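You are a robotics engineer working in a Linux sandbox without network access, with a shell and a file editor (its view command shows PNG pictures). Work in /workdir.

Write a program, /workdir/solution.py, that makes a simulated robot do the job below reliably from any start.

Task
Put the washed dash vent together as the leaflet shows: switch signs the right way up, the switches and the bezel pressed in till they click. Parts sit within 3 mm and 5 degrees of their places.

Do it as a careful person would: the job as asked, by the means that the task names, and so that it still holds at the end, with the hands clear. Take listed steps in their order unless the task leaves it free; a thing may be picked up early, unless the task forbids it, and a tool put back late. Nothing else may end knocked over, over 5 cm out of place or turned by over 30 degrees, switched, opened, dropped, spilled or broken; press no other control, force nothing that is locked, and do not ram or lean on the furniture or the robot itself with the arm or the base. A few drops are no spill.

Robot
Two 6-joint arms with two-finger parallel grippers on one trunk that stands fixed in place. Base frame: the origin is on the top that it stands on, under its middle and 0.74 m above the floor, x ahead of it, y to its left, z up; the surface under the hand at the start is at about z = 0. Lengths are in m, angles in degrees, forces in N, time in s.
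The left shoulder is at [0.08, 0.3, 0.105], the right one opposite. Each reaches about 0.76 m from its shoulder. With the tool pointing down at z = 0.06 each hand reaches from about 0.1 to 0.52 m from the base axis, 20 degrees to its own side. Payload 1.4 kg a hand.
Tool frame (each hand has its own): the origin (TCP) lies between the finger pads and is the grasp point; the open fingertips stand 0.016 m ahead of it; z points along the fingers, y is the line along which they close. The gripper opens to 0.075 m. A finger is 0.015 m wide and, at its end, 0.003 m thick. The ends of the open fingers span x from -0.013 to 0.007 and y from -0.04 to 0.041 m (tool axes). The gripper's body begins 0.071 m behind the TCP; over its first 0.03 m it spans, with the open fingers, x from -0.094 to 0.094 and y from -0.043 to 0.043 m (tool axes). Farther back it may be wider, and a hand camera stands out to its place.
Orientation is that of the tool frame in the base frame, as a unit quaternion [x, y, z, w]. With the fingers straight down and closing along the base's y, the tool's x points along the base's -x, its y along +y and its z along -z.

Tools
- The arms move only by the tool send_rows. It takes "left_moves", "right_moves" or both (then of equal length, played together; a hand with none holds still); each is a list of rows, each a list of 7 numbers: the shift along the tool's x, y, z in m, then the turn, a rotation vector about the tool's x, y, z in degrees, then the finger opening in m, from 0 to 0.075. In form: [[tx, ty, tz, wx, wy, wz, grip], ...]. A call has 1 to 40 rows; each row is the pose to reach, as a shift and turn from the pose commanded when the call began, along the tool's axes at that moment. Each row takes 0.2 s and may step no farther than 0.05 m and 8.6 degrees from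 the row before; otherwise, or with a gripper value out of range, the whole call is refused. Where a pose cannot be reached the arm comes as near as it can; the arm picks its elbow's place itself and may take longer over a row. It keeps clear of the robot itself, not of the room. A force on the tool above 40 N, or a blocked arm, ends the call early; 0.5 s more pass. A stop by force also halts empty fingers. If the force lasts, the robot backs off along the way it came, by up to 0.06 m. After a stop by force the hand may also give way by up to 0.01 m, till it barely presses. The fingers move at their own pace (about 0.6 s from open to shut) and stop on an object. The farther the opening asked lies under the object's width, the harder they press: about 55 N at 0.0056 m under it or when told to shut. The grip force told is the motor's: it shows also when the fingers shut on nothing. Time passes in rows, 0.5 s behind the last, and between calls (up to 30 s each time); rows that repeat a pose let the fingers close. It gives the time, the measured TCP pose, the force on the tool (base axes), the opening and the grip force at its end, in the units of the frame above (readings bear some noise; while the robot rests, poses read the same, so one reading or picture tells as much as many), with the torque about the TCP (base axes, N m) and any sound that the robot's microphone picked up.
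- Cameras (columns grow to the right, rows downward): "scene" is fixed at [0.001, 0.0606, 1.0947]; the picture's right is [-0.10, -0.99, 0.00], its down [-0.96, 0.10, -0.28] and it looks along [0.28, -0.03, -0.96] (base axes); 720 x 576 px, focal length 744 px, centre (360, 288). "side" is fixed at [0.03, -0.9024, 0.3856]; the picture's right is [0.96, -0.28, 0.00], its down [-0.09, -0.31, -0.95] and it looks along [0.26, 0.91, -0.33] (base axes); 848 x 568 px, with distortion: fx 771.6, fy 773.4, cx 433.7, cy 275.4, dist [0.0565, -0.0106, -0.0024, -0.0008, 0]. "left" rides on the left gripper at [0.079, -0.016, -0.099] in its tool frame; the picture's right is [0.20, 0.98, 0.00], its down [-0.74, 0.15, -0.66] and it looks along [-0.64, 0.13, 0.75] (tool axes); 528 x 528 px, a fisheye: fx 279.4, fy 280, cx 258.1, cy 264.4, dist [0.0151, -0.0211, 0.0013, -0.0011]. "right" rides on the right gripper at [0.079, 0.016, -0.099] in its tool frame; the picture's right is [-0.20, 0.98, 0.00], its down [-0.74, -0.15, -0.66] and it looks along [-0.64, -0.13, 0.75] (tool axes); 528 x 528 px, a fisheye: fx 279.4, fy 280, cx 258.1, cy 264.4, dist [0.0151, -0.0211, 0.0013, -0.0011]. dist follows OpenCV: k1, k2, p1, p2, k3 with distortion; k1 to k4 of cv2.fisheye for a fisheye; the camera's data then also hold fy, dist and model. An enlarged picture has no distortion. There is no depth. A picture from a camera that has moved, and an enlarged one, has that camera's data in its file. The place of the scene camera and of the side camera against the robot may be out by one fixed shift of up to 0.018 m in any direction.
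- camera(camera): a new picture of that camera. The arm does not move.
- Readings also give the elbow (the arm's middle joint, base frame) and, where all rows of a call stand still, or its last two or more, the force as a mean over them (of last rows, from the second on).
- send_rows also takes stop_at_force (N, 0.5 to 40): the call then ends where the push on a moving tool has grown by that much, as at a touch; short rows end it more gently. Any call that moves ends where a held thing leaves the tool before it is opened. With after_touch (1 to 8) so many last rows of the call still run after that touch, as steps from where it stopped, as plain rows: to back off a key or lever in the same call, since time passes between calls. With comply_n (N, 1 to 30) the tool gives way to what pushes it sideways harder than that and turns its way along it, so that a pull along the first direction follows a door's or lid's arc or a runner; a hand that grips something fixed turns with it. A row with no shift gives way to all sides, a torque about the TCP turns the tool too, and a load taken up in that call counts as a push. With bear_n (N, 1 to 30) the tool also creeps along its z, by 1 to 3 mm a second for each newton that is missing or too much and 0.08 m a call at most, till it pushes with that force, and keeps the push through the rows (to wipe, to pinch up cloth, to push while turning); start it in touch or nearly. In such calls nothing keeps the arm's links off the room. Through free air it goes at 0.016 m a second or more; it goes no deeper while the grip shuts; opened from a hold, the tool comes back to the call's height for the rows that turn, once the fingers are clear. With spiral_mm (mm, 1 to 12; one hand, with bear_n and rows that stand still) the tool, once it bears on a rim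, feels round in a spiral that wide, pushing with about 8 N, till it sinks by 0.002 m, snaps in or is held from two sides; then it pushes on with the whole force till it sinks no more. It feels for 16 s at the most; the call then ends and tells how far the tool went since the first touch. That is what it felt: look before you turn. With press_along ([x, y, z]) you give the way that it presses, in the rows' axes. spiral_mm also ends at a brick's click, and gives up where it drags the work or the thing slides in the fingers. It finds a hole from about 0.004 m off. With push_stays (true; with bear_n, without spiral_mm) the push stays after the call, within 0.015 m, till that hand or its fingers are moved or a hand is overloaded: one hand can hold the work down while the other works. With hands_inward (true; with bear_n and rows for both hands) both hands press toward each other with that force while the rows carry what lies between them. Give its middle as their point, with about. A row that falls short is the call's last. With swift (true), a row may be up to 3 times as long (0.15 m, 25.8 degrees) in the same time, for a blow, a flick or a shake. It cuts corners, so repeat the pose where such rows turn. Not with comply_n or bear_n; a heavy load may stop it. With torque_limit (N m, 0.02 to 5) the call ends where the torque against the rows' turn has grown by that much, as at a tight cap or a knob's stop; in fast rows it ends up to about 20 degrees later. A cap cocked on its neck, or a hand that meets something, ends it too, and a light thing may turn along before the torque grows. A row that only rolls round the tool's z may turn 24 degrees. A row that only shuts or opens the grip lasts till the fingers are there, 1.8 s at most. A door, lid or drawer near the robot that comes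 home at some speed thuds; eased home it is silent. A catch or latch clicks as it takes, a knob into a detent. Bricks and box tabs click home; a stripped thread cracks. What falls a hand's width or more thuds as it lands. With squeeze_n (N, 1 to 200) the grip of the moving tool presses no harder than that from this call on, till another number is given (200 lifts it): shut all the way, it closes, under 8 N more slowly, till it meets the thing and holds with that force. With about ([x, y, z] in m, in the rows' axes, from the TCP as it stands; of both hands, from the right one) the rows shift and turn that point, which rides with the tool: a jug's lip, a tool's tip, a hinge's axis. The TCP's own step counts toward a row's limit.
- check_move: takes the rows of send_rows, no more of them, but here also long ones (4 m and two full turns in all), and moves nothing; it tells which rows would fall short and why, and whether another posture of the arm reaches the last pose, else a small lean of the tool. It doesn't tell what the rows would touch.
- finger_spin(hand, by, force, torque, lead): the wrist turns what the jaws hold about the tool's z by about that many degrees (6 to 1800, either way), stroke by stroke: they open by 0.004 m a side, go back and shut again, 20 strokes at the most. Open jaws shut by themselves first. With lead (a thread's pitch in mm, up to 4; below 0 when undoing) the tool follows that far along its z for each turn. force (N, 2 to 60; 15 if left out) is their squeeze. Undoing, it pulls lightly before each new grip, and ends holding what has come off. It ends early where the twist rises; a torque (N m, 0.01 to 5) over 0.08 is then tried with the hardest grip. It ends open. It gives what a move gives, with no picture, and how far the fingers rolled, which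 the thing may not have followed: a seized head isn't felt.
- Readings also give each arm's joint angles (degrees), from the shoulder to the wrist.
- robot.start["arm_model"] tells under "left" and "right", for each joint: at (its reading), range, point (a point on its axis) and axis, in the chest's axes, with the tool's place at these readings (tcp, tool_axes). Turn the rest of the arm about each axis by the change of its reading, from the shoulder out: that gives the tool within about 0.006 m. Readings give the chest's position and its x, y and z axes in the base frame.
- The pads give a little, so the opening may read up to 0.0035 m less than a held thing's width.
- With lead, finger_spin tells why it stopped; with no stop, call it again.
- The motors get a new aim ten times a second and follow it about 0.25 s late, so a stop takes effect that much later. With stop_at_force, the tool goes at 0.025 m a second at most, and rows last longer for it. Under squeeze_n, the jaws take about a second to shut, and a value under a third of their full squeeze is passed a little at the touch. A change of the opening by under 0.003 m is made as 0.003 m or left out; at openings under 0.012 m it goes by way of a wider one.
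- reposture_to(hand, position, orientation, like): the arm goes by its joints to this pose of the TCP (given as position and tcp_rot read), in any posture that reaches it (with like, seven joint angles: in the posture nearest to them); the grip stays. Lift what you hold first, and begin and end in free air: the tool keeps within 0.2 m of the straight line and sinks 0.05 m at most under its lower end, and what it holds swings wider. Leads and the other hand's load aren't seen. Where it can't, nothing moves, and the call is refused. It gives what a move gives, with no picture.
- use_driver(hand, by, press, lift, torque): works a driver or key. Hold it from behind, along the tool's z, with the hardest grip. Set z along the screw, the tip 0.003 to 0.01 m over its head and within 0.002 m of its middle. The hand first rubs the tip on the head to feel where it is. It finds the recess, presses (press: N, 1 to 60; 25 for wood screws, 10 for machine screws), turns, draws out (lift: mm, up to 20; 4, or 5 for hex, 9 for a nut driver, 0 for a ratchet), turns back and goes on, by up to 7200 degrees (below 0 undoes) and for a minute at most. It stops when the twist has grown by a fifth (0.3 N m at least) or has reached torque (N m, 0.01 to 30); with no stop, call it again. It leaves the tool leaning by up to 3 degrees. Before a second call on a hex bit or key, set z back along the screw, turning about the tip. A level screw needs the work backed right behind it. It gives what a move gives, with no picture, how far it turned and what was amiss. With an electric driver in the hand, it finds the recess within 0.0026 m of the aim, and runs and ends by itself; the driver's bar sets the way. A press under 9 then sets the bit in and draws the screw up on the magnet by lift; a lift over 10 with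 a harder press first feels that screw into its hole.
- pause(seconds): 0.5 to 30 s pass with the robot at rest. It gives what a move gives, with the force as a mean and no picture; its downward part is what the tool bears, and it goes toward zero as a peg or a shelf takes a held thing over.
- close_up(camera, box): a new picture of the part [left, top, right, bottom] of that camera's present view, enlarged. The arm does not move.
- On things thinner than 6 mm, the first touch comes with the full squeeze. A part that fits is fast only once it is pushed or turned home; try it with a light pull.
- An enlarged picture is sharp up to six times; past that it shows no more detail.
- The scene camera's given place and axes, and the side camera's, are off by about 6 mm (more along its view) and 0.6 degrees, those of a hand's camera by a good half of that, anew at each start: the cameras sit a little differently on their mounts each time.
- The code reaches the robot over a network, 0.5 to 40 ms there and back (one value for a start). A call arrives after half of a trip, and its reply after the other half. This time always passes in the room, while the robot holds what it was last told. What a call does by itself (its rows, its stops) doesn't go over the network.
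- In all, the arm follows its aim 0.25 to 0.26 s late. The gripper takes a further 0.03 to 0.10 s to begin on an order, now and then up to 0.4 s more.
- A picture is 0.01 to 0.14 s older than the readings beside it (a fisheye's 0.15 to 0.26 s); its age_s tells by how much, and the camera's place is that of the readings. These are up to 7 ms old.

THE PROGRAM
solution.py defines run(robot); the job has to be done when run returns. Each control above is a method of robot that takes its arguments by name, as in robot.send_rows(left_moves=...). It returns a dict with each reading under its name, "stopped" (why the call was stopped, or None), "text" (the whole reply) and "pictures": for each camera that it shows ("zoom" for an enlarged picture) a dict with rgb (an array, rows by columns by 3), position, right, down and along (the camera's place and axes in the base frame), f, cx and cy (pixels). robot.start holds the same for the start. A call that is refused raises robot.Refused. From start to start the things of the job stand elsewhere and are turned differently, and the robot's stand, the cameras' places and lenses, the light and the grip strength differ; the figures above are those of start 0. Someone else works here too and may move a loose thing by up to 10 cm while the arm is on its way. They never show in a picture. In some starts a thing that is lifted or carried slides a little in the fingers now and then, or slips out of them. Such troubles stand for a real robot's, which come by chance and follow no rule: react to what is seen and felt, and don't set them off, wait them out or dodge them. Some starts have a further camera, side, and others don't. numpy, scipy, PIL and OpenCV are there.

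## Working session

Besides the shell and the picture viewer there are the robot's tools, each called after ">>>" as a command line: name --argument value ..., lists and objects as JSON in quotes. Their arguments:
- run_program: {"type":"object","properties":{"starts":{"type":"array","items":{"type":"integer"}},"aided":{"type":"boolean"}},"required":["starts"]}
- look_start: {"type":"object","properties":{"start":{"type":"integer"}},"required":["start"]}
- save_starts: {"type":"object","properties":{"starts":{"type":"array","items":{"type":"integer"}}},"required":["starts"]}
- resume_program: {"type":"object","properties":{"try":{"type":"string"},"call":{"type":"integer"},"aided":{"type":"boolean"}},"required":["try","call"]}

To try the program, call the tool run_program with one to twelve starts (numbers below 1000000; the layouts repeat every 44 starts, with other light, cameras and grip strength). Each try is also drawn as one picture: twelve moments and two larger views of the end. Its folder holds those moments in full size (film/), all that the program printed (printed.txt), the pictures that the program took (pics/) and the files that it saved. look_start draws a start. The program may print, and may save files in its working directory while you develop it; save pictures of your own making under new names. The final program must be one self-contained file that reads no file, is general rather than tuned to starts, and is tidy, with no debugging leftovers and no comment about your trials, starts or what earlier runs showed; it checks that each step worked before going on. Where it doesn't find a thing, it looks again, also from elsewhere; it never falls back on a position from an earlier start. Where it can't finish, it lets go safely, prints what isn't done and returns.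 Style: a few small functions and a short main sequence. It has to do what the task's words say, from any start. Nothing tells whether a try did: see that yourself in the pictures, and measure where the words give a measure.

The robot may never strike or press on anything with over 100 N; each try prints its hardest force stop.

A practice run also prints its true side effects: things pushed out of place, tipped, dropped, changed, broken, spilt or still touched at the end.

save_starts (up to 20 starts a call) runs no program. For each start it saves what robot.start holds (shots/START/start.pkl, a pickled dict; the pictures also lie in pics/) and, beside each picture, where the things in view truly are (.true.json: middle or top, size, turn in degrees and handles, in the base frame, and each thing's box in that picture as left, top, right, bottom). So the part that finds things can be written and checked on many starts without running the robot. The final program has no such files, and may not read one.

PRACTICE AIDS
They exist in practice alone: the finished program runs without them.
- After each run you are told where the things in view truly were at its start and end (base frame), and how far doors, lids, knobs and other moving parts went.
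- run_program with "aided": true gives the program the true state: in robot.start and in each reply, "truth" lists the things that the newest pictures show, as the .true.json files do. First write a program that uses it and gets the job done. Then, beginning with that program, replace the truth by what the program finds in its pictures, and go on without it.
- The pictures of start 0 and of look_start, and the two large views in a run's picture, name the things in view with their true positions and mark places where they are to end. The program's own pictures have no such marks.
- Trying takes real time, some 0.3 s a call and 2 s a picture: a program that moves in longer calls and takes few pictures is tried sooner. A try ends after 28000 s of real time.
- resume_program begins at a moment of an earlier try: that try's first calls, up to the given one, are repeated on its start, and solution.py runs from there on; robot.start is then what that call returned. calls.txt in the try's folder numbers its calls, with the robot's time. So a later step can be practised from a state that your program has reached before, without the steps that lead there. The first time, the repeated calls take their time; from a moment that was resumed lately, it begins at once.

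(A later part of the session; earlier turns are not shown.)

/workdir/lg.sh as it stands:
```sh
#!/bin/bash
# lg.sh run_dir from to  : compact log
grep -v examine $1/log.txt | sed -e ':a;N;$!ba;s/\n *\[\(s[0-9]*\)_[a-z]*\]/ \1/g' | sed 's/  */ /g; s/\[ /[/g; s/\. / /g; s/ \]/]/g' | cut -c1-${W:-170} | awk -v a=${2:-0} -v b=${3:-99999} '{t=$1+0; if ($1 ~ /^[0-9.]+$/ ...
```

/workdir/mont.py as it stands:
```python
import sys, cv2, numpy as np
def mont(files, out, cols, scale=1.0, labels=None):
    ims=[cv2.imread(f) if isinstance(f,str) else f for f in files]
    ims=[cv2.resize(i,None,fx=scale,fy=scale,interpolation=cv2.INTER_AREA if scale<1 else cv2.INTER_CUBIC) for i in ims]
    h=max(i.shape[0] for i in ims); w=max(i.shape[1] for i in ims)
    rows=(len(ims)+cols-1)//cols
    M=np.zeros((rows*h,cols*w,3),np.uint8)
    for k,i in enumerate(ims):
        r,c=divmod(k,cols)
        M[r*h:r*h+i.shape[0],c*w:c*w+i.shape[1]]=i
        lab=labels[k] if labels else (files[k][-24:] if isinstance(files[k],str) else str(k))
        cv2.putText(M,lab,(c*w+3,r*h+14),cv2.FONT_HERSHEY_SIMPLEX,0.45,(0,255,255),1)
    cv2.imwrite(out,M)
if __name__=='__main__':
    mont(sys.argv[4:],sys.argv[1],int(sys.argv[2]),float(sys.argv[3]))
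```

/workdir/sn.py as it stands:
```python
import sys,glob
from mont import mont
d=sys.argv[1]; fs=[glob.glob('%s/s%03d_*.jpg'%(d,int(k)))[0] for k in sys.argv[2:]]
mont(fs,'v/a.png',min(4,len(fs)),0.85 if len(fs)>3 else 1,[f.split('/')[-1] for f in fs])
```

```bash
cd /workdir && ls runs/064_start120 | head -20; ls -la runs/064_start120 | head -12; cat runs/064_start120/printed.txt | head -30; W=190 ./lg.sh runs/063_start120 1400 2300 | head -150
```

```text
calls.txt
film
film.png
now.png
pics
printed.txt
solution.py
total 1844
drwxr-xr-x   4 agent agent    4096 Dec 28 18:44 .
drwxr-xr-x 238 agent agent   12288 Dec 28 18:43 ..
-rw-r--r--   1 agent agent   11069 Jan  1  1970 calls.txt
drwxr-xr-x   2 agent agent    4096 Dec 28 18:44 film
-rw-r--r--   1 agent agent 1221168 Jan  1  1970 film.png
-rw-r--r--   1 agent agent  616019 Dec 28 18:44 now.png
drwxr-xr-x   2 agent agent    4096 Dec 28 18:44 pics
-rw-r--r--   1 agent agent     841 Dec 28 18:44 printed.txt
-rw-r--r--   1 agent agent     168 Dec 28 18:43 solution.py
clock: 67.4
left_position: [0.321, -0.1188, 0.0806]
left_tcp_rot: [0.692, 0.71, -0.111, 0.069]
left_ft_force: [0.5, -1.2, 2.0]
left_mean force: [-1.57, 1.49, 0.24]
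left_moment: [0.05, 0.01, 0.01]
left_opening: 0.016
left_finger_force: 0.0
left_joint angles: [57.0, 61.3, 0.0, 20.7, 87.3, 79.3, -30.6]
left_elbow: [0.197, 0.0891, 0.232]
right_position: [-0.1785, -0.5018, 0.18]
right_tcp_rot: [0.935, 0.344, -0.081, 0.033]
right_ft_force: [-2.1, -1.5, 0.6]
right_mean force: [-1.29, -1.13, 0.57]
right_moment: [-0.05, -0.02, 0.02]
right_opening: 0.04
right_finger_force: 0.1
right_joint angles: [-139.9, 10.7, 0.0, 79.3, 80.0, 89.6, -0.3]
right_elbow: [0.007, -0.3441, 0.3639]
left joints allow a turn about the tool's z of: [80.0, -10.0]
chest position: [-0.0, 0.0001, 0.1048]
chest axes: [[1.0, 0.0, 0.0], [0.0, 1.0, 0.0], [0.0, 0.0, 1.0]]
1402.2 hold wider 0.80 0.55 131 first 0.79 0.52
1402.2 hold 0.79 0.52 132 [-0.6 -0.1 0.6 -0.6 0.4 0.2] op 3.1 TRUE [14 276 65.] err [-0.8 -0.1 -0.9] tilt 1/0 yaw -90 s132
1402.2 seat long vane left [-23 67 80.] tool z [-0.1 -3.5 -9.4]
1409.9 locate left 0.87 0.83 500 [0.4 0.4 0.2 -0 -0 0.1]
1417.6 locate right 0.83 0.79 500 [0.3 0.4 -0.4 -0.1 0.1 -0]
1417.6 watcher (array([-168.9, -87.6, 255]), array([63.9, -19 , 132.9, 11.7, 94.7, 99]))
1417.6 register 0.89 500 [0.2 -0.2 0.4 -0 -0 0.1]
1417.6 hold 0.87 0.55 131 [-0 0.2 -0.1 0.9 -0.1 -0.3] op 3.1 TRUE [-21 70 102.] err [0.4 0.6 -0.5] tilt 0/0 yaw 90 s133
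1417.6 register 0.82 500 [-0 -0.1 0.2 0 -0 -0]
1417.6 across 0.79 0.63 257 [-0.4 0 -1.1 -0.7 0.5 -0.2] TRUE [-21 70 102.] err [0.5 0.7 0.7] tilt 0/1 yaw 90 s134
1417.6 aim off [3.5 -2.3 35.2 -0.5 -0.7 0]
1419.8 reach [1.4 -0.4 -0.1 0.2 0.3 0.1] lag [1 0.1 0.9 -1.5 -1.4 1.6] short [-0 -0.2 -0.1 -0.5 -0.4 0.5]
1426.1 register 0.92 500 [0.6 0.5 -0.6 -0.1 0.1 -0.1]
1426.1 hold 0.84 0.39 129 [0.2 -0.1 0.1 0.1 -0.3 -0.1] op 3.1 TRUE [-21 68 89.] err [-0.1 -0.2 0.3] tilt 1/0 yaw 90 s135
1426.1 register 0.81 500 [0 -0.2 0.1 0 0 -0]
1426.1 across 0.77 0.62 253 [-0.5 0.1 -0.8 -1.1 0.3 -0.1] TRUE [-21 68 89.] err [0.2 -0.4 1.1] tilt 1/1 yaw 90 s136
1426.1 aim off [0.6 -1.8 22.6 -0.3 -0 0.3]
1429.1 register 0.85 500 [0.9 -0.1 -0 -0 0.1 -0.2]
1429.1 hold 0.82 0.30 92 [0.2 -0.1 0.1 -0.4 -0.3 -0.1] op 3.1 TRUE [-23 66 63.] err [-0.1 0.7 0.5] tilt 0/0 yaw 90 s137
1429.1 register 0.84 500 [0 -0.2 0 -0 0 -0]
1429.1 across 0.82 0.68 209 [-0.4 0.1 0.1 -1.5 0.5 0.1] TRUE [-23 66 63.] err [0.2 0.3 0.5] tilt 0/1 yaw 90 s138
1429.1 aim off [-0.8 0.2 -4 -0.3 -0.5 0]
1449.7 locate left 0.82 0.77 500 [-0.8 -0.3 -0.6 0.1 -0.2 -0.1]
1449.7 register 0.82 500 [0 -0.1 0 -0 -0 -0]
1449.7 inspect long vane seat 0.89 0.76 248 [-0.4 0.1 -0.4 -0.4 0.1 0] TRUE [-23 67 60.] err [0 0 0.] tilt 0/0 yaw 90 s139
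1449.7 done long vane [-23 67.] real 2214
1449.7 state 7297
1449.7 pick long vane left [76 275 29.] width 4.0 tool z [0 3.4 -9.4] (0, 0)
1458.1 locate left 0.88 0.83 500 [0.3 -0.2 -0.1 0.1 0.1 -0.1]
1458.1 sight long vane 0.81 0.63 180 [-0 -0.2 -0.1 0.1 -0.1 0] TRUE [76 275 17.] err [-0.1 -0.1 -0.6] tilt 0/0 yaw -90 s140
1460.0 reach [0.4 1.9 1.1 -0.2 0.4 -0] lag [-0.1 1 0.5 -0.9 1.8 1.1] short [0.9 -0 -0.5 0.1 0.8 0.2]
1460.9 reach [-0.2 0.6 0.2 -0.1 -0.1 0.2] lag [0.8 -0 -0.9 -0.1 1.2 0.5] short [-0.2 -0 0.1 -0.2 -0.6 0.2]
1460.9 sight long vane 0.80 0.65 151 [0.1 0.1 -0.4 -0.2 -0.9 -0.2] TRUE [76 275 17.] err [0.1 0.2 -1.1] tilt 0/0 yaw -90 s141
1462.8 reach [2.1 1.5 2.3 -0 0.3 -0] lag [0.8 1 -0.1 0.2 1.7 0.8] short [-0.2 -0 -1.1 1.2 0.6 -0.2]
1463.7 reach [-0.7 1.4 -0.1 -0.4 0.2 -0.1] lag [0.3 -0.1 -0.7 -0 1.4 -0.3] short [0.5 -0 0.3 -1 -0.1 0]
1464.7 closed 3.1 of 4.0
1467.2 hold wider 0.81 0.57 127 first 0.82 0.50
1467.2 hold 0.82 0.50 130 [-0.5 -0.1 0.6 -0.7 0.4 0.5] op 3.1 TRUE [75 275 65.] err [-0.2 1 -2] tilt 0/1 yaw -90 s142
1467.2 seat long vane left [23 -67 80.] tool z [-0.1 -3.5 -9.4]
1474.2 locate left 0.89 0.87 500 [0.7 0.4 -0.3 -0.1 0.1 -0.2]
1480.8 locate right 0.78 0.74 500 [0.5 -0.1 -0.2 -0 0.1 0.1]
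1480.8 watcher (array([-188.4, -245.8, 280.7]), array([66.7, -12.1, 91.3, 70.6, 100.5, 16.3]))
1480.8 register 0.94 500 [-0.4 -0.1 0.2 -0 0 0.1]
1480.8 hold 0.86 0.56 129 [-0 0.3 -0.1 1.2 -0 -0.5] op 3.1 TRUE [23 -61 99.] err [0.3 -0.5 -1] tilt 1/0 yaw 91 s143
1480.8 register 0.83 500 [0.1 -0.1 0.4 0 0 -0]
1480.8 across 0.78 0.66 263 [0.3 0 -1 -1.1 0.9 -0.2] TRUE [23 -61 99.] err [0.5 0.2 -0.1] tilt 1/1 yaw 91 s144
1480.8 aim off [5.9 -0.4 31.4 0.6 -1.6 0.9]
1482.9 reach [2.5 0.4 0.5 0.1 0 0.2] lag [1.4 -0.8 0.4 -0.7 -0.6 0.3] short [0.5 0.2 -0.6 0.3 0.5 1.3]
1483.8 reach [0.6 0.5 -1 0 -0.1 0.1] lag [1.2 0.6 -0.8 0.2 0.9 1.4] short [0.3 0.1 0.2 -0.4 0.3 0.4]
1487.0 register 0.95 500 [0.5 -0.7 0.1 0.1 0.1 -0]
1487.0 hold 0.86 0.50 130 [0.2 -0 0.1 -0 -0.4 -0.2] op 3.1 TRUE [22 -67 87.] err [0.6 -0.1 -0.3] tilt 0/0 yaw 90 s145
1487.0 register 0.80 500 [0.1 -0 0.1 0 0 -0]
1487.0 across 0.78 0.63 261 [-0.2 0.1 -0.4 -0.9 0.3 0.1] TRUE [22 -67 87.] err [0.8 -0.1 0.2] tilt 0/0 yaw 90 s146
1487.0 aim off [-0.1 0.4 19.7 0.1 0.1 0]
1489.8 register 0.94 500 [1 0.2 0.8 0.1 0.1 -0]
1489.8 hold 0.88 0.76 116 [0.2 -0 0.1 0 -0.6 -0.1] op 3.1 TRUE [21 -66 70.] err [0.4 0.5 -0.1] tilt 0/0 yaw 90 s147
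1489.8 register 0.87 500 [0.1 0 0 0 0 -0]
1489.8 across 0.74 0.60 223 [-0.4 0.1 0.2 -1.2 0.9 0.1] TRUE [21 -66 70.] err [0.6 0.2 -0.2] tilt 0/1 yaw 90 s148
1489.8 aim off [1.1 1.6 2.3 0.3 -0.5 0.5]
1491.9 register 0.94 500 [-0.7 -0.7 0 0.1 -0.1 0.1]
1491.9 hold 0.87 0.75 116 [0.3 0.1 0.1 -0 -0.7 -0] op 3.1 TRUE [21 -66 70.] err [0.6 0.4 -0.4] tilt 0/0 yaw 90 s149
1491.9 register 0.86 500 [0.1 -0 0 -0 0 -0]
1491.9 across 0.73 0.58 223 [-0.1 0.1 -0.1 -1.1 0.7 0.1] TRUE [21 -66 70.] err [0.8 0.4 -0.2] tilt 0/1 yaw 90 s150
1491.9 aim off [1.3 1.4 2.3 0.1 -0.3 0.5]
1493.8 reach [1.2 -1.2 0.6 0.1 0.1 -0.1] lag [-0.2 -0.7 -1.5 1.1 -0.6 -1] short [-0 0.3 -0.5 0.1 0.1 0]
1496.9 register 0.95 500 [0.3 0.9 -0.8 -0.2 -0 -0.1]
1496.9 hold 0.83 0.43 129 [0.2 -0.1 0.1 0 -0.2 0.1] op 3.1 TRUE [23 -66 88.] err [-0.2 0.4 -0.4] tilt 1/0 yaw 90 s151
1496.9 register 0.79 500 [0.1 -0 0 0 0 -0]
1496.9 across 0.78 0.66 261 [-0.2 0.1 -0.4 -1.1 -0.2 0.2] TRUE [23 -66 88.] err [0.1 0.3 0] tilt 1/1 yaw 90 s152
1496.9 aim off [1.4 0.2 20.5 -0.1 0.3 0.2]
1499.7 register 0.92 500 [0.1 -0.3 0.5 0.1 0.1 -0]
1499.7 hold 0.88 0.75 97 [0.3 0 0.1 -0.1 -0.5 -0] op 3.1 TRUE [23 -66 65.] err [0.1 0.1 0.3] tilt 0/0 yaw 90 s153
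1499.7 register 0.87 500 [0.1 -0 0 -0 0 -0]
1499.7 across 0.76 0.63 201 [-0.3 0.2 -0 -1.1 1 0.1] TRUE [23 -66 65.] err [0.3 -0.1 0.4] tilt 0/0 yaw 90 s154
1499.7 aim off [0.9 -0.1 -2.1 0.2 -0.4 0.2]
1518.7 locate left 0.91 0.90 500 [0.3 -0.9 -0.6 0.1 0 -0]
1518.7 register 0.92 500 [0.1 -0.3 -0.3 -0 -0 -0]
1518.7 inspect long vane seat 0.89 0.76 248 [-0.4 0.1 -0.2 -0.1 0.2 0] TRUE [23 -68 60.] err [0 1 0.] tilt 0/0 yaw 90 s155
1518.7 done long vane [23 -67.] real 2308
1518.7 state 7492
1522.9 locate left 0.90 0.90 368 [-0 0.8 -0.1 -0.2 -0.1 0.3]
1522.9 sight any 0.50 0.16 first 0.28 0.16
1522.9 sight long vane 0.50 0.16 241 [-2.4 4.6 -25.6 90 0 1] TRUE [-54 390 2.] err [12.7 -16.7 -1.5] tilt 90/91 yaw -57 s156
1522.9 SETBACK Setback('the long vane is not where it was') [('persist', 1988), ('install', 1955), ('advance', 1918), ('sight', 1551)]
1529.7 survey [('beze', 164, 4, 17, 0.94), ('haza', 349, -320, 28, 0.83), ('demi', 112, -439, 28, 0.86), ('lock', 252, -251, 28, 0.8), ('long', -5, -190, 25, 0.36), ('thum', -84, 85, 15, 0.8
1553.6 locate right 0.91 0.90 500 [0.4 -0.5 -0.1 0.1 0.1 0.2]
1553.6 sight any 0.70 0.33 first 0.61 0.12
1553.6 sight long vane 0.70 0.33 132 [1.5 -11.9 -24.2 101.7 2.9 -3.1] TRUE [23 -68 60.] err [-26.7 -121.3 -55.3] tilt 0/99 yaw 90 s157
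1553.6 awkward inf
1553.6 plan long vane cost inf first inf
1553.6 SETBACK Setback('no grip gets the long vane to its place') [('install', 1955), ('advance', 1921), ('next_step', 1911), ('plan', 1144)]
1568.6 survey [('beze', 164, 4, 17, 0.94), ('haza', 349, -320, 28, 0.82), ('demi', 112, -439, 28, 0.86), ('lock', 252, -251, 28, 0.8), ('thum', -84, 85, 15, 0.81), ('thum', 264, -340, 15, 0.
1591.0 locate left 0.81 0.78 500 [-0.3 -0 -0.2 0.1 -0.1 -0.2]
1591.0 survey [('beze', 164, 4, 17, 0.94), ('haza', 349, -320, 28, 0.82), ('demi', 112, -439, 28, 0.86), ('lock', 252, -251, 28, 0.8), ('thum', -84, 85, 15, 0.81), ('thum', 264, -340, 15, 0.
1611.9 locate right 0.92 0.90 500 [0.8 -0.1 -0.4 0.1 0.1 0.1]
1611.9 survey [('beze', 164, 4, 17, 0.94), ('haza', 349, -320, 28, 0.82), ('demi', 112, -439, 28, 0.86), ('lock', 252, -251, 28, 0.8), ('thum', -84, 85, 15, 0.81), ('thum', 264, -340, 15, 0.
1630.2 locate left 0.00 0.00 0 [0 0 0 -0 0 0.]
1630.2 sight any 0.15 0.09 first 0.07 0.07
1630.2 sight long vane 0.15 0.09 282 [-8.9 -8.3 1.4 -6.9 76.8 -12.8] TRUE [-54 390 2.] err [264.5 213.1 3.1] tilt 90/93 yaw -57 s158
1630.2 SETBACK Setback('the long vane is not where it was') [('persist', 1988), ('install', 1955), ('advance', 1918), ('sight', 1551)]
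1638.4 survey [('beze', 164, 4, 17, 0.94), ('haza', 349, -320, 28, 0.83), ('demi', 112, -439, 28, 0.85), ('lock', 252, -251, 28, 0.8), ('thum', -84, 85, 15, 0.81), ('thum', 264, -340, 15, 0.
1660.8 locate left 0.81 0.79 500 [-0.2 -0.6 -0.3 0.2 -0.1 -0.1]
1660.8 survey [('beze', 164, 4, 17, 0.94), ('haza', 349, -320, 28, 0.83), ('demi', 112, -439, 28, 0.85), ('lock', 252, -251, 28, 0.8), ('thum', -84, 85, 15, 0.81), ('thum', 264, -340, 15, 0.
1682.0 locate right 0.92 0.90 500 [1 -0.3 -0.4 0.1 0.1 0.1]
1682.0 survey [('beze', 164, 4, 17, 0.94), ('haza', 349, -320, 28, 0.83), ('demi', 112, -439, 28, 0.85), ('lock', 252, -251, 28, 0.8), ('thum', -84, 85, 15, 0.81), ('thum', 264, -340, 15, 0.
1699.3 locate left 0.00 0.00 0 [0 0 0 -0 -0 -0.]
1699.3 sight any 0.69 0.28 first 0.63 0.27
1699.3 sight long vane 0.69 0.28 283 [-1.3 19.8 20.7 -15.5 106.5 139] TRUE [-54 390 2.] err [176.6 264.5 14] tilt 90/5 yaw -57 s159
1699.3 pick long vane left [121.9 653.6 28.4] width 4.0 tool z [6.9 1.4 -7.1] (-12, 0)
1702.5 locate left 0.00 0.00 0 [0 0 0 -0 -0 -0.]
1702.5 sight any 0.64 0.42 first 0.65 0.25
1702.5 sight long vane 0.65 0.25 272 [-9.7 7.1 -0.2 7.6 -0.4 0.2] TRUE [-54 390 2.] err [167 273.3 12.8] tilt 90/12 yaw -57 s160
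1705.7 reach [-7.8 6.5 -8.9 -1.4 -0.8 0.9] lag [-0.3 1.5 0.5 0.7 -0.9 -0.6] short [0.7 1.9 -0.5 1.7 0.1 0.4]
1706.9 reach [-4.2 3.5 -3 -0.7 -0.5 0.5] lag [0.8 2 -1 2.2 0.2 0.6] short [-0.2 0.5 0 1.2 0.1 -0.1]
1707.8 reach [2.3 -0.4 -0.1 0.2 0.1 -0.4] lag [0.2 1.8 -0.2 1.9 0.4 -0.4] short [0.5 -0.2 -0.3 -0.3 0.3 -0.2]
1707.8 sight long vane 0.53 0.27 255 [-3.2 -0.1 -3.6 1.4 0.9 0.1] TRUE [-54 390 2.] err [163.6 273.5 9.5] tilt 90/13 yaw -57 s161
1709.6 reach [-4.4 2.8 -1.9 -0.5 -0.7 0.4] lag [0.4 0.4 1 0.2 1.6 -0.9] short [-0.1 0.4 0 1.2 0.6 -0.1]
1710.5 reach [-0.4 0.7 -1.1 0.1 -0.1 -0.2] lag [0.2 0.8 0.7 0.1 1.5 -0.3] short [0.3 -0.2 0.6 -0.9 0.3 -0.1]
1711.5 closed 0.0 of 4.0
1712.4 SETBACK Setback('the left hand missed the long vane') [('install', 1955), ('advance', 1925), ('pick', 1713), ('close_on', 1663)]
1720.1 locate left 0.00 0.00 0 [0 0 0 0 0 0.]
1720.1 sight any 0.63 0.27 first 0.58 0.21
1720.1 sight long vane 0.63 0.27 270 [7.2 -8.9 -25 61 4.2 -1.3] TRUE [-54 390 2.] err [169.9 273.8 -3.9] tilt 90/74 yaw -57 s162
1720.1 awkward inf
1720.1 pushes 2880 [41 43.3 43.5 46.1 47.5 47.7 48.1 48.4 48.4 48.7]
1720.1 pushes 2880 [41 43.3 43.5 46.1 47.5 47.7 48.1 48.4 48.4 48.7]
1720.1 pick long vane left [116.2 651.8 1.5] width 0.0 tool z [0 5.9 -8.1] (0, 0)
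1724.2 locate left 0.00 0.00 0 [0 0 -0 -0 -0 -0.]
1724.2 sight any 0.69 0.33 first 0.67 0.30
1724.2 sight long vane 0.67 0.30 271 [1.4 -7.1 0.1 -0.1 -0.8 0.5] TRUE [-54 390 2.] err [171.6 266.6 4] tilt 90/74 yaw -57 s163
1727.6 reach [-3.1 0.5 -4.9 -0.1 -0.5 -0.3] lag [0.6 1.6 0.7 -1.3 -1.8 0.3] short [-0.4 1 -0.3 -0.3 -0.8 -0.6]
1728.5 reach [0.3 1.1 -0.5 0 0.1 -0] lag [-0.2 1.7 -1.1 -0.7 -1.2 -0.8] short [0.4 0.1 -0.3 0 0.6 0.2]
1728.5 sight long vane 0.67 0.29 258 [-1.3 -4.6 -0.1 3.9 -0.8 0.3] TRUE [-54 390 2.] err [170.5 262.2 4.1] tilt 90/78 yaw -57 s164
1730.1 reach [-1 2.4 0.4 -0.3 -0.2 -0.1] lag [1.2 -0.7 0.6 -0.6 0.2 -0.8] short [0.2 0.3 -0.4 0.4 -0.8 0.2]
1731.0 reach [-2.7 1.9 -0.7 -0.2 -0.1 -0.1] lag [0.7 0.8 -0.5 -0 -1.2 0.5] short [0.4 0.1 0.5 -0.8 -0.2 0]
1732.0 reach [-1.7 2 0.6 -0.1 -0.3 -0.3] lag [1 0.4 0.5 -0 -0.3 0.1] short [0.4 0.2 -0.5 1 -0.1 0.1]
1733.1 push [38.6 10.4 0]
1741.0 locate left 0.00 0.00 0 [0 0 0 -0 -0 0.]
1741.0 sight any 0.27 0.08 first 0.17 0.06
1741.0 sight long vane 0.27 0.08 270 [-6 -6.2 -10.6 10 -4 2.4] TRUE [-54 390 2.] err [194.2 264 -6] tilt 90/88 yaw -57 s165
1741.0 SETBACK Setback('the long vane is not where it was') [('persist', 1988), ('install', 1955), ('advance', 1918), ('sight', 1551)]
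1748.9 survey [('beze', 164, 4, 17, 0.94), ('haza', 349, -320, 28, 0.82), ('demi', 112, -439, 28, 0.85), ('lock', 252, -251, 28, 0.8), ('thum', 264, -340, 15, 0.81), ('thum', -84, 85, 15, 0.
1772.9 locate left 0.80 0.76 500 [-0.6 -0.4 -0.4 0.1 -0.2 -0.2]
1772.9 survey [('beze', 164, 4, 17, 0.94), ('haza', 349, -320, 28, 0.82), ('demi', 112, -439, 28, 0.85), ('lock', 252, -251, 28, 0.8), ('thum', 264, -340, 15, 0.81), ('thum', -84, 85, 15, 0.
1795.1 locate right 0.92 0.90 500 [0.6 -0.2 -1.2 0.2 -0 0.2]
1795.1 survey [('beze', 164, 4, 17, 0.94), ('haza', 349, -320, 28, 0.82), ('demi', 112, -439, 28, 0.85), ('lock', 252, -251, 28, 0.8), ('thum', 264, -340, 15, 0.81), ('thum', -84, 85, 15, 0.
1813.0 locate left 0.00 0.00 0 [0 0 0 0 0 0.]
1813.0 sight any 0.66 0.31 first 0.28 0.26
1813.0 sight long vane 0.66 0.31 287 [0.3 -6.6 22.3 -12.6 131.1 105.6] TRUE [-54 390 2.] err [196.3 248.3 11.5] tilt 90/0 yaw -57 s166
1813.0 pick long vane left [142.2 638.3 26] width 4.0 tool z [6.1 2.1 -7.6] (0, 20)
```

```bash
cd /workdir && grep -n "survey" runs/063_start120/log.txt | cut -c1-520 | head -30; python3 sn.py runs/063_start120 156 157 158 159
```

```text
31:  35.9 survey [('beze', 160, 4, 17, 0.94), ('slid', 202, 347, 4, 0.76), ('slid', -186, 329, 5, 0.71), ('haza', 349, -320, 28, 0.82), ('demi', 112, -439, 28, 0.85), ('shor', 34, -275, 27, 1.8), ('shor', 2, -275, 27, 1.79), ('shor', 66, -275, 27, 1.77), ('shor', -30, -275, 27, 1.46), ('lock', 252, -251, 28, 0.79), ('long', -20, 275, 29, 1.41), ('long', 140, 275, 29, 1.39), ('long', 76, 275, 29, 1.29), ('long', 12, 275, 29, 1.27), ('thum', 264, -341, 15, 0.78), ('thum', -84, 85, 15, 0.77)]
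67: 102.5 survey [('beze', 160, 4, 17, 0.95), ('slid', 202, 347, 5, 0.77), ('slid', -186, 329, 5, 0.72), ('haza', 349, -320, 28, 0.82), ('demi', 112, -439, 28, 0.85), ('shor', 34, -275, 27, 1.79), ('shor', 66, -275, 27, 1.77), ('shor', -30, -275, 27, 1.47), ('shor', 129, -63, 23, 0.68), ('lock', 252, -251, 28, 0.8), ('long', -20, 275, 29, 1.41), ('long', 140, 275, 29, 1.41), ('long', 76, 275, 29, 1.29), ('long', 12, 275, 29, 1.28), ('thum', 264, -340, 15, 0.78), ('thum', -84, 85, 15, 0.78)]
271: 380.8 survey [('beze', 160, 4, 17, 0.94), ('slid', 202, 347, 4, 0.76), ('slid', -186, 329, 5, 0.71), ('haza', 349, -320, 28, 0.82), ('demi', 112, -439, 28, 0.86), ('shor', 123, 68, 23, 0.66), ('lock', 252, -251, 28, 0.8), ('long', 140, 275, 29, 1.43), ('long', -20, 275, 29, 1.41), ('long', 76, 275, 29, 1.3), ('long', 12, 275, 29, 1.28), ('thum', -84, 85, 15, 0.78), ('thum', 264, -340, 15, 0.78)]
309: 413.3 survey [('beze', 160, 4, 17, 0.94), ('slid', 202, 347, 5, 0.76), ('slid', -186, 329, 5, 0.7), ('haza', 349, -320, 28, 0.83), ('demi', 112, -439, 28, 0.85), ('shor', 123, 68, 23, 0.43), ('lock', 252, -251, 28, 0.81), ('long', -20, 275, 29, 1.42), ('long', 140, 275, 29, 1.39), ('long', 76, 275, 29, 1.32), ('long', 12, 275, 29, 1.27), ('thum', 264, -340, 15, 0.78), ('thum', -84, 85, 15, 0.78)]
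345: 443.8 survey [('beze', 160, 4, 17, 0.95), ('slid', 202, 347, 5, 0.76), ('slid', -186, 329, 5, 0.72), ('haza', 349, -320, 28, 0.83), ('demi', 112, -439, 28, 0.86), ('shor', 168, 277, 35, 0.58), ('lock', 252, -251, 28, 0.8), ('long', -20, 275, 29, 1.4), ('long', 140, 275, 29, 1.38), ('long', 76, 275, 29, 1.32), ('long', 12, 275, 29, 1.27), ('thum', 264, -340, 15, 0.78), ('thum', -84, 85, 15, 0.78)]
381: 477.5 survey [('beze', 160, 4, 17, 0.94), ('slid', 202, 347, 5, 0.77), ('slid', -186, 329, 5, 0.72), ('haza', 349, -320, 28, 0.82), ('demi', 112, -439, 28, 0.86), ('shor', -30, -275, 27, 0.52), ('lock', 252, -251, 28, 0.8), ('long', -20, 275, 29, 1.42), ('long', 140, 275, 29, 1.38), ('long', 76, 275, 29, 1.32), ('long', 12, 275, 29, 1.3), ('thum', 264, -340, 15, 0.78), ('thum', -84, 85, 15, 0.78)]
429: 543.6 survey [('beze', 160, 4, 17, 0.94), ('slid', 202, 347, 4, 0.76), ('slid', -186, 329, 5, 0.72), ('haza', 349, -320, 28, 0.83), ('demi', 112, -439, 28, 0.85), ('shor', 132, -67, 2, 0.38), ('lock', 252, -251, 28, 0.81), ('long', -20, 275, 29, 1.41), ('long', 140, 275, 29, 1.38), ('long', 76, 275, 29, 1.34), ('long', 12, 275, 29, 1.3), ('thum', 264, -340, 15, 0.79), ('thum', -84, 85, 15, 0.77)]
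494: 602.2 survey [('beze', 164, 4, 17, 0.94), ('slid', 202, 347, 5, 0.76), ('slid', -186, 329, 5, 0.7), ('haza', 349, -320, 28, 0.83), ('demi', 112, -439, 28, 0.85), ('shor', -16, 272, 35, 0.31), ('lock', 252, -251, 28, 0.8), ('long', 140, 275, 29, 1.41), ('long', 76, 275, 29, 1.33), ('long', 12, 275, 29, 1.29), ('thum', -84, 85, 15, 0.81), ('thum', 264, -341, 15, 0.8)]
665: 862.9 survey [('beze', 164, 4, 17, 0.94), ('slid', 202, 347, 5, 0.76), ('slid', -186, 329, 5, 0.71), ('haza', 349, -320, 28, 0.83), ('demi', 112, -439, 28, 0.85), ('lock', 252, -251, 28, 0.81), ('long', 140, 275, 29, 1.4), ('long', 12, 275, 29, 1.33), ('long', 76, 275, 29, 1.32), ('long', -28, 374, 25, 0.4), ('thum', -84, 85, 15, 0.81), ('thum', 264, -340, 15, 0.78)]
671: 895.3 survey [('beze', 164, 4, 17, 0.94), ('slid', 202, 347, 5, 0.76), ('slid', -186, 329, 5, 0.71), ('haza', 349, -320, 28, 0.83), ('demi', 112, -439, 28, 0.85), ('lock', 252, -251, 28, 0.81), ('long', 140, 275, 29, 1.4), ('long', 12, 275, 29, 1.33), ('long', 76, 275, 29, 1.32), ('long', -28, 374, 25, 0.4), ('thum', -84, 85, 15, 0.81), ('thum', 264, -340, 15, 0.78), ('shor', 2, -275, 27, 1.28)]
771:1007.9 survey [('beze', 164, 4, 17, 0.94), ('slid', -186, 329, 5, 0.72), ('slid', 214, 384, 5, 0.71), ('haza', 349, -320, 28, 0.82), ('demi', 112, -439, 28, 0.86), ('lock', 252, -251, 28, 0.8), ('long', 140, 275, 29, 1.39), ('long', 76, 275, 29, 1.36), ('long', 12, 275, 29, 1.3), ('long', -29, 376, 25, 0.38), ('thum', 264, -341, 15, 0.82), ('thum', -84, 85, 15, 0.81)]
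813:1062.8 survey [('beze', 164, 4, 17, 0.94), ('slid', -141, 411, 5, 0.73), ('slid', 214, 384, 4, 0.73), ('haza', 349, -320, 28, 0.82), ('demi', 112, -439, 28, 0.86), ('lock', 252, -251, 28, 0.8), ('long', 140, 275, 29, 1.42), ('long', 12, 275, 29, 1.32), ('long', 76, 275, 29, 1.3), ('long', -29, 376, 25, 0.36), ('thum', -84, 85, 15, 0.81), ('thum', 264, -340, 15, 0.78)]
1145:1529.7 survey [('beze', 164, 4, 17, 0.94), ('haza', 349, -320, 28, 0.83), ('demi', 112, -439, 28, 0.86), ('lock', 252, -251, 28, 0.8), ('long', -5, -190, 25, 0.36), ('thum', -84, 85, 15, 0.81), ('thum', 264, -340, 15, 0.8)]
1175:1568.6 survey [('beze', 164, 4, 17, 0.94), ('haza', 349, -320, 28, 0.82), ('demi', 112, -439, 28, 0.86), ('lock', 252, -251, 28, 0.8), ('thum', -84, 85, 15, 0.81), ('thum', 264, -340, 15, 0.8)]
1188:1591.0 survey [('beze', 164, 4, 17, 0.94), ('haza', 349, -320, 28, 0.82), ('demi', 112, -439, 28, 0.86), ('lock', 252, -251, 28, 0.8), ('thum', -84, 85, 15, 0.81), ('thum', 264, -340, 15, 0.8)]
1195:1611.9 survey [('beze', 164, 4, 17, 0.94), ('haza', 349, -320, 28, 0.82), ('demi', 112, -439, 28, 0.86), ('lock', 252, -251, 28, 0.8), ('thum', -84, 85, 15, 0.81), ('thum', 264, -340, 15, 0.8), ('long', 207, 612, 10, 0.74)]
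1223:1638.4 survey [('beze', 164, 4, 17, 0.94), ('haza', 349, -320, 28, 0.83), ('demi', 112, -439, 28, 0.85), ('lock', 252, -251, 28, 0.8), ('thum', -84, 85, 15, 0.81), ('thum', 264, -340, 15, 0.8)]
1236:1660.8 survey [('beze', 164, 4, 17, 0.94), ('haza', 349, -320, 28, 0.83), ('demi', 112, -439, 28, 0.85), ('lock', 252, -251, 28, 0.8), ('thum', -84, 85, 15, 0.81), ('thum', 264, -340, 15, 0.8)]
1243:1682.0 survey [('beze', 164, 4, 17, 0.94), ('haza', 349, -320, 28, 0.83), ('demi', 112, -439, 28, 0.85), ('lock', 252, -251, 28, 0.8), ('thum', -84, 85, 15, 0.81), ('thum', 264, -340, 15, 0.8), ('long', 123, 634, 6, 0.73)]
1309:1748.9 survey [('beze', 164, 4, 17, 0.94), ('haza', 349, -320, 28, 0.82), ('demi', 112, -439, 28, 0.85), ('lock', 252, -251, 28, 0.8), ('thum', 264, -340, 15, 0.81), ('thum', -84, 85, 15, 0.8)]
1322:1772.9 survey [('beze', 164, 4, 17, 0.94), ('haza', 349, -320, 28, 0.82), ('demi', 112, -439, 28, 0.85), ('lock', 252, -251, 28, 0.8), ('thum', 264, -340, 15, 0.81), ('thum', -84, 85, 15, 0.8)]
1329:1795.1 survey [('beze', 164, 4, 17, 0.94), ('haza', 349, -320, 28, 0.82), ('demi', 112, -439, 28, 0.85), ('lock', 252, -251, 28, 0.8), ('thum', 264, -340, 15, 0.81), ('thum', -84, 85, 15, 0.8), ('long', 142, 645, 5, 0.75)]
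1367:1828.6 survey [('beze', 164, 4, 17, 0.94), ('haza', 349, -320, 28, 0.83), ('demi', 112, -439, 28, 0.85), ('lock', 252, -251, 28, 0.8), ('thum', -84, 85, 15, 0.81), ('thum', 264, -340, 15, 0.81)]
1376:1851.8 survey [('beze', 164, 4, 17, 0.94), ('haza', 349, -320, 28, 0.83), ('demi', 112, -439, 28, 0.85), ('lock', 252, -251, 28, 0.8), ('thum', -84, 85, 15, 0.81), ('thum', 264, -340, 15, 0.81), ('long', 162, -19, 2, 0.76)]
1406:1869.5 survey [('beze', 165, 4, 17, 0.94), ('haza', 349, -320, 28, 0.83), ('demi', 112, -439, 28, 0.85), ('lock', 252, -251, 28, 0.8), ('thum', -84, 85, 15, 0.81), ('thum', 264, -341, 15, 0.81)]
1419:1891.9 survey [('beze', 165, 4, 17, 0.94), ('haza', 349, -320, 28, 0.83), ('demi', 112, -439, 28, 0.85), ('lock', 252, -251, 28, 0.8), ('thum', -84, 85, 15, 0.81), ('thum', 264, -341, 15, 0.81)]
1426:1914.0 survey [('beze', 165, 4, 17, 0.94), ('haza', 349, -320, 28, 0.83), ('demi', 112, -439, 28, 0.85), ('lock', 252, -251, 28, 0.8), ('thum', -84, 85, 15, 0.81), ('thum', 264, -341, 15, 0.81), ('long', 125, 644, 3, 0.71)]
1474:1963.7 survey [('beze', 165, 4, 17, 0.94), ('haza', 349, -320, 28, 0.83), ('demi', 112, -439, 28, 0.85), ('lock', 252, -251, 28, 0.8), ('thum', -84, 85, 15, 0.81), ('thum', 264, -340, 15, 0.8)]
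1487:1987.6 survey [('beze', 165, 4, 17, 0.94), ('haza', 349, -320, 28, 0.83), ('demi', 112, -439, 28, 0.85), ('lock', 252, -251, 28, 0.8), ('thum', -84, 85, 15, 0.81), ('thum', 264, -340, 15, 0.8)]
1494:2010.8 survey [('beze', 165, 4, 17, 0.94), ('haza', 349, -320, 28, 0.83), ('demi', 112, -439, 28, 0.85), ('lock', 252, -251, 28, 0.8), ('thum', -84, 85, 15, 0.81), ('thum', 264, -340, 15, 0.8), ('long', 182, 642, 3, 0.69)]
```

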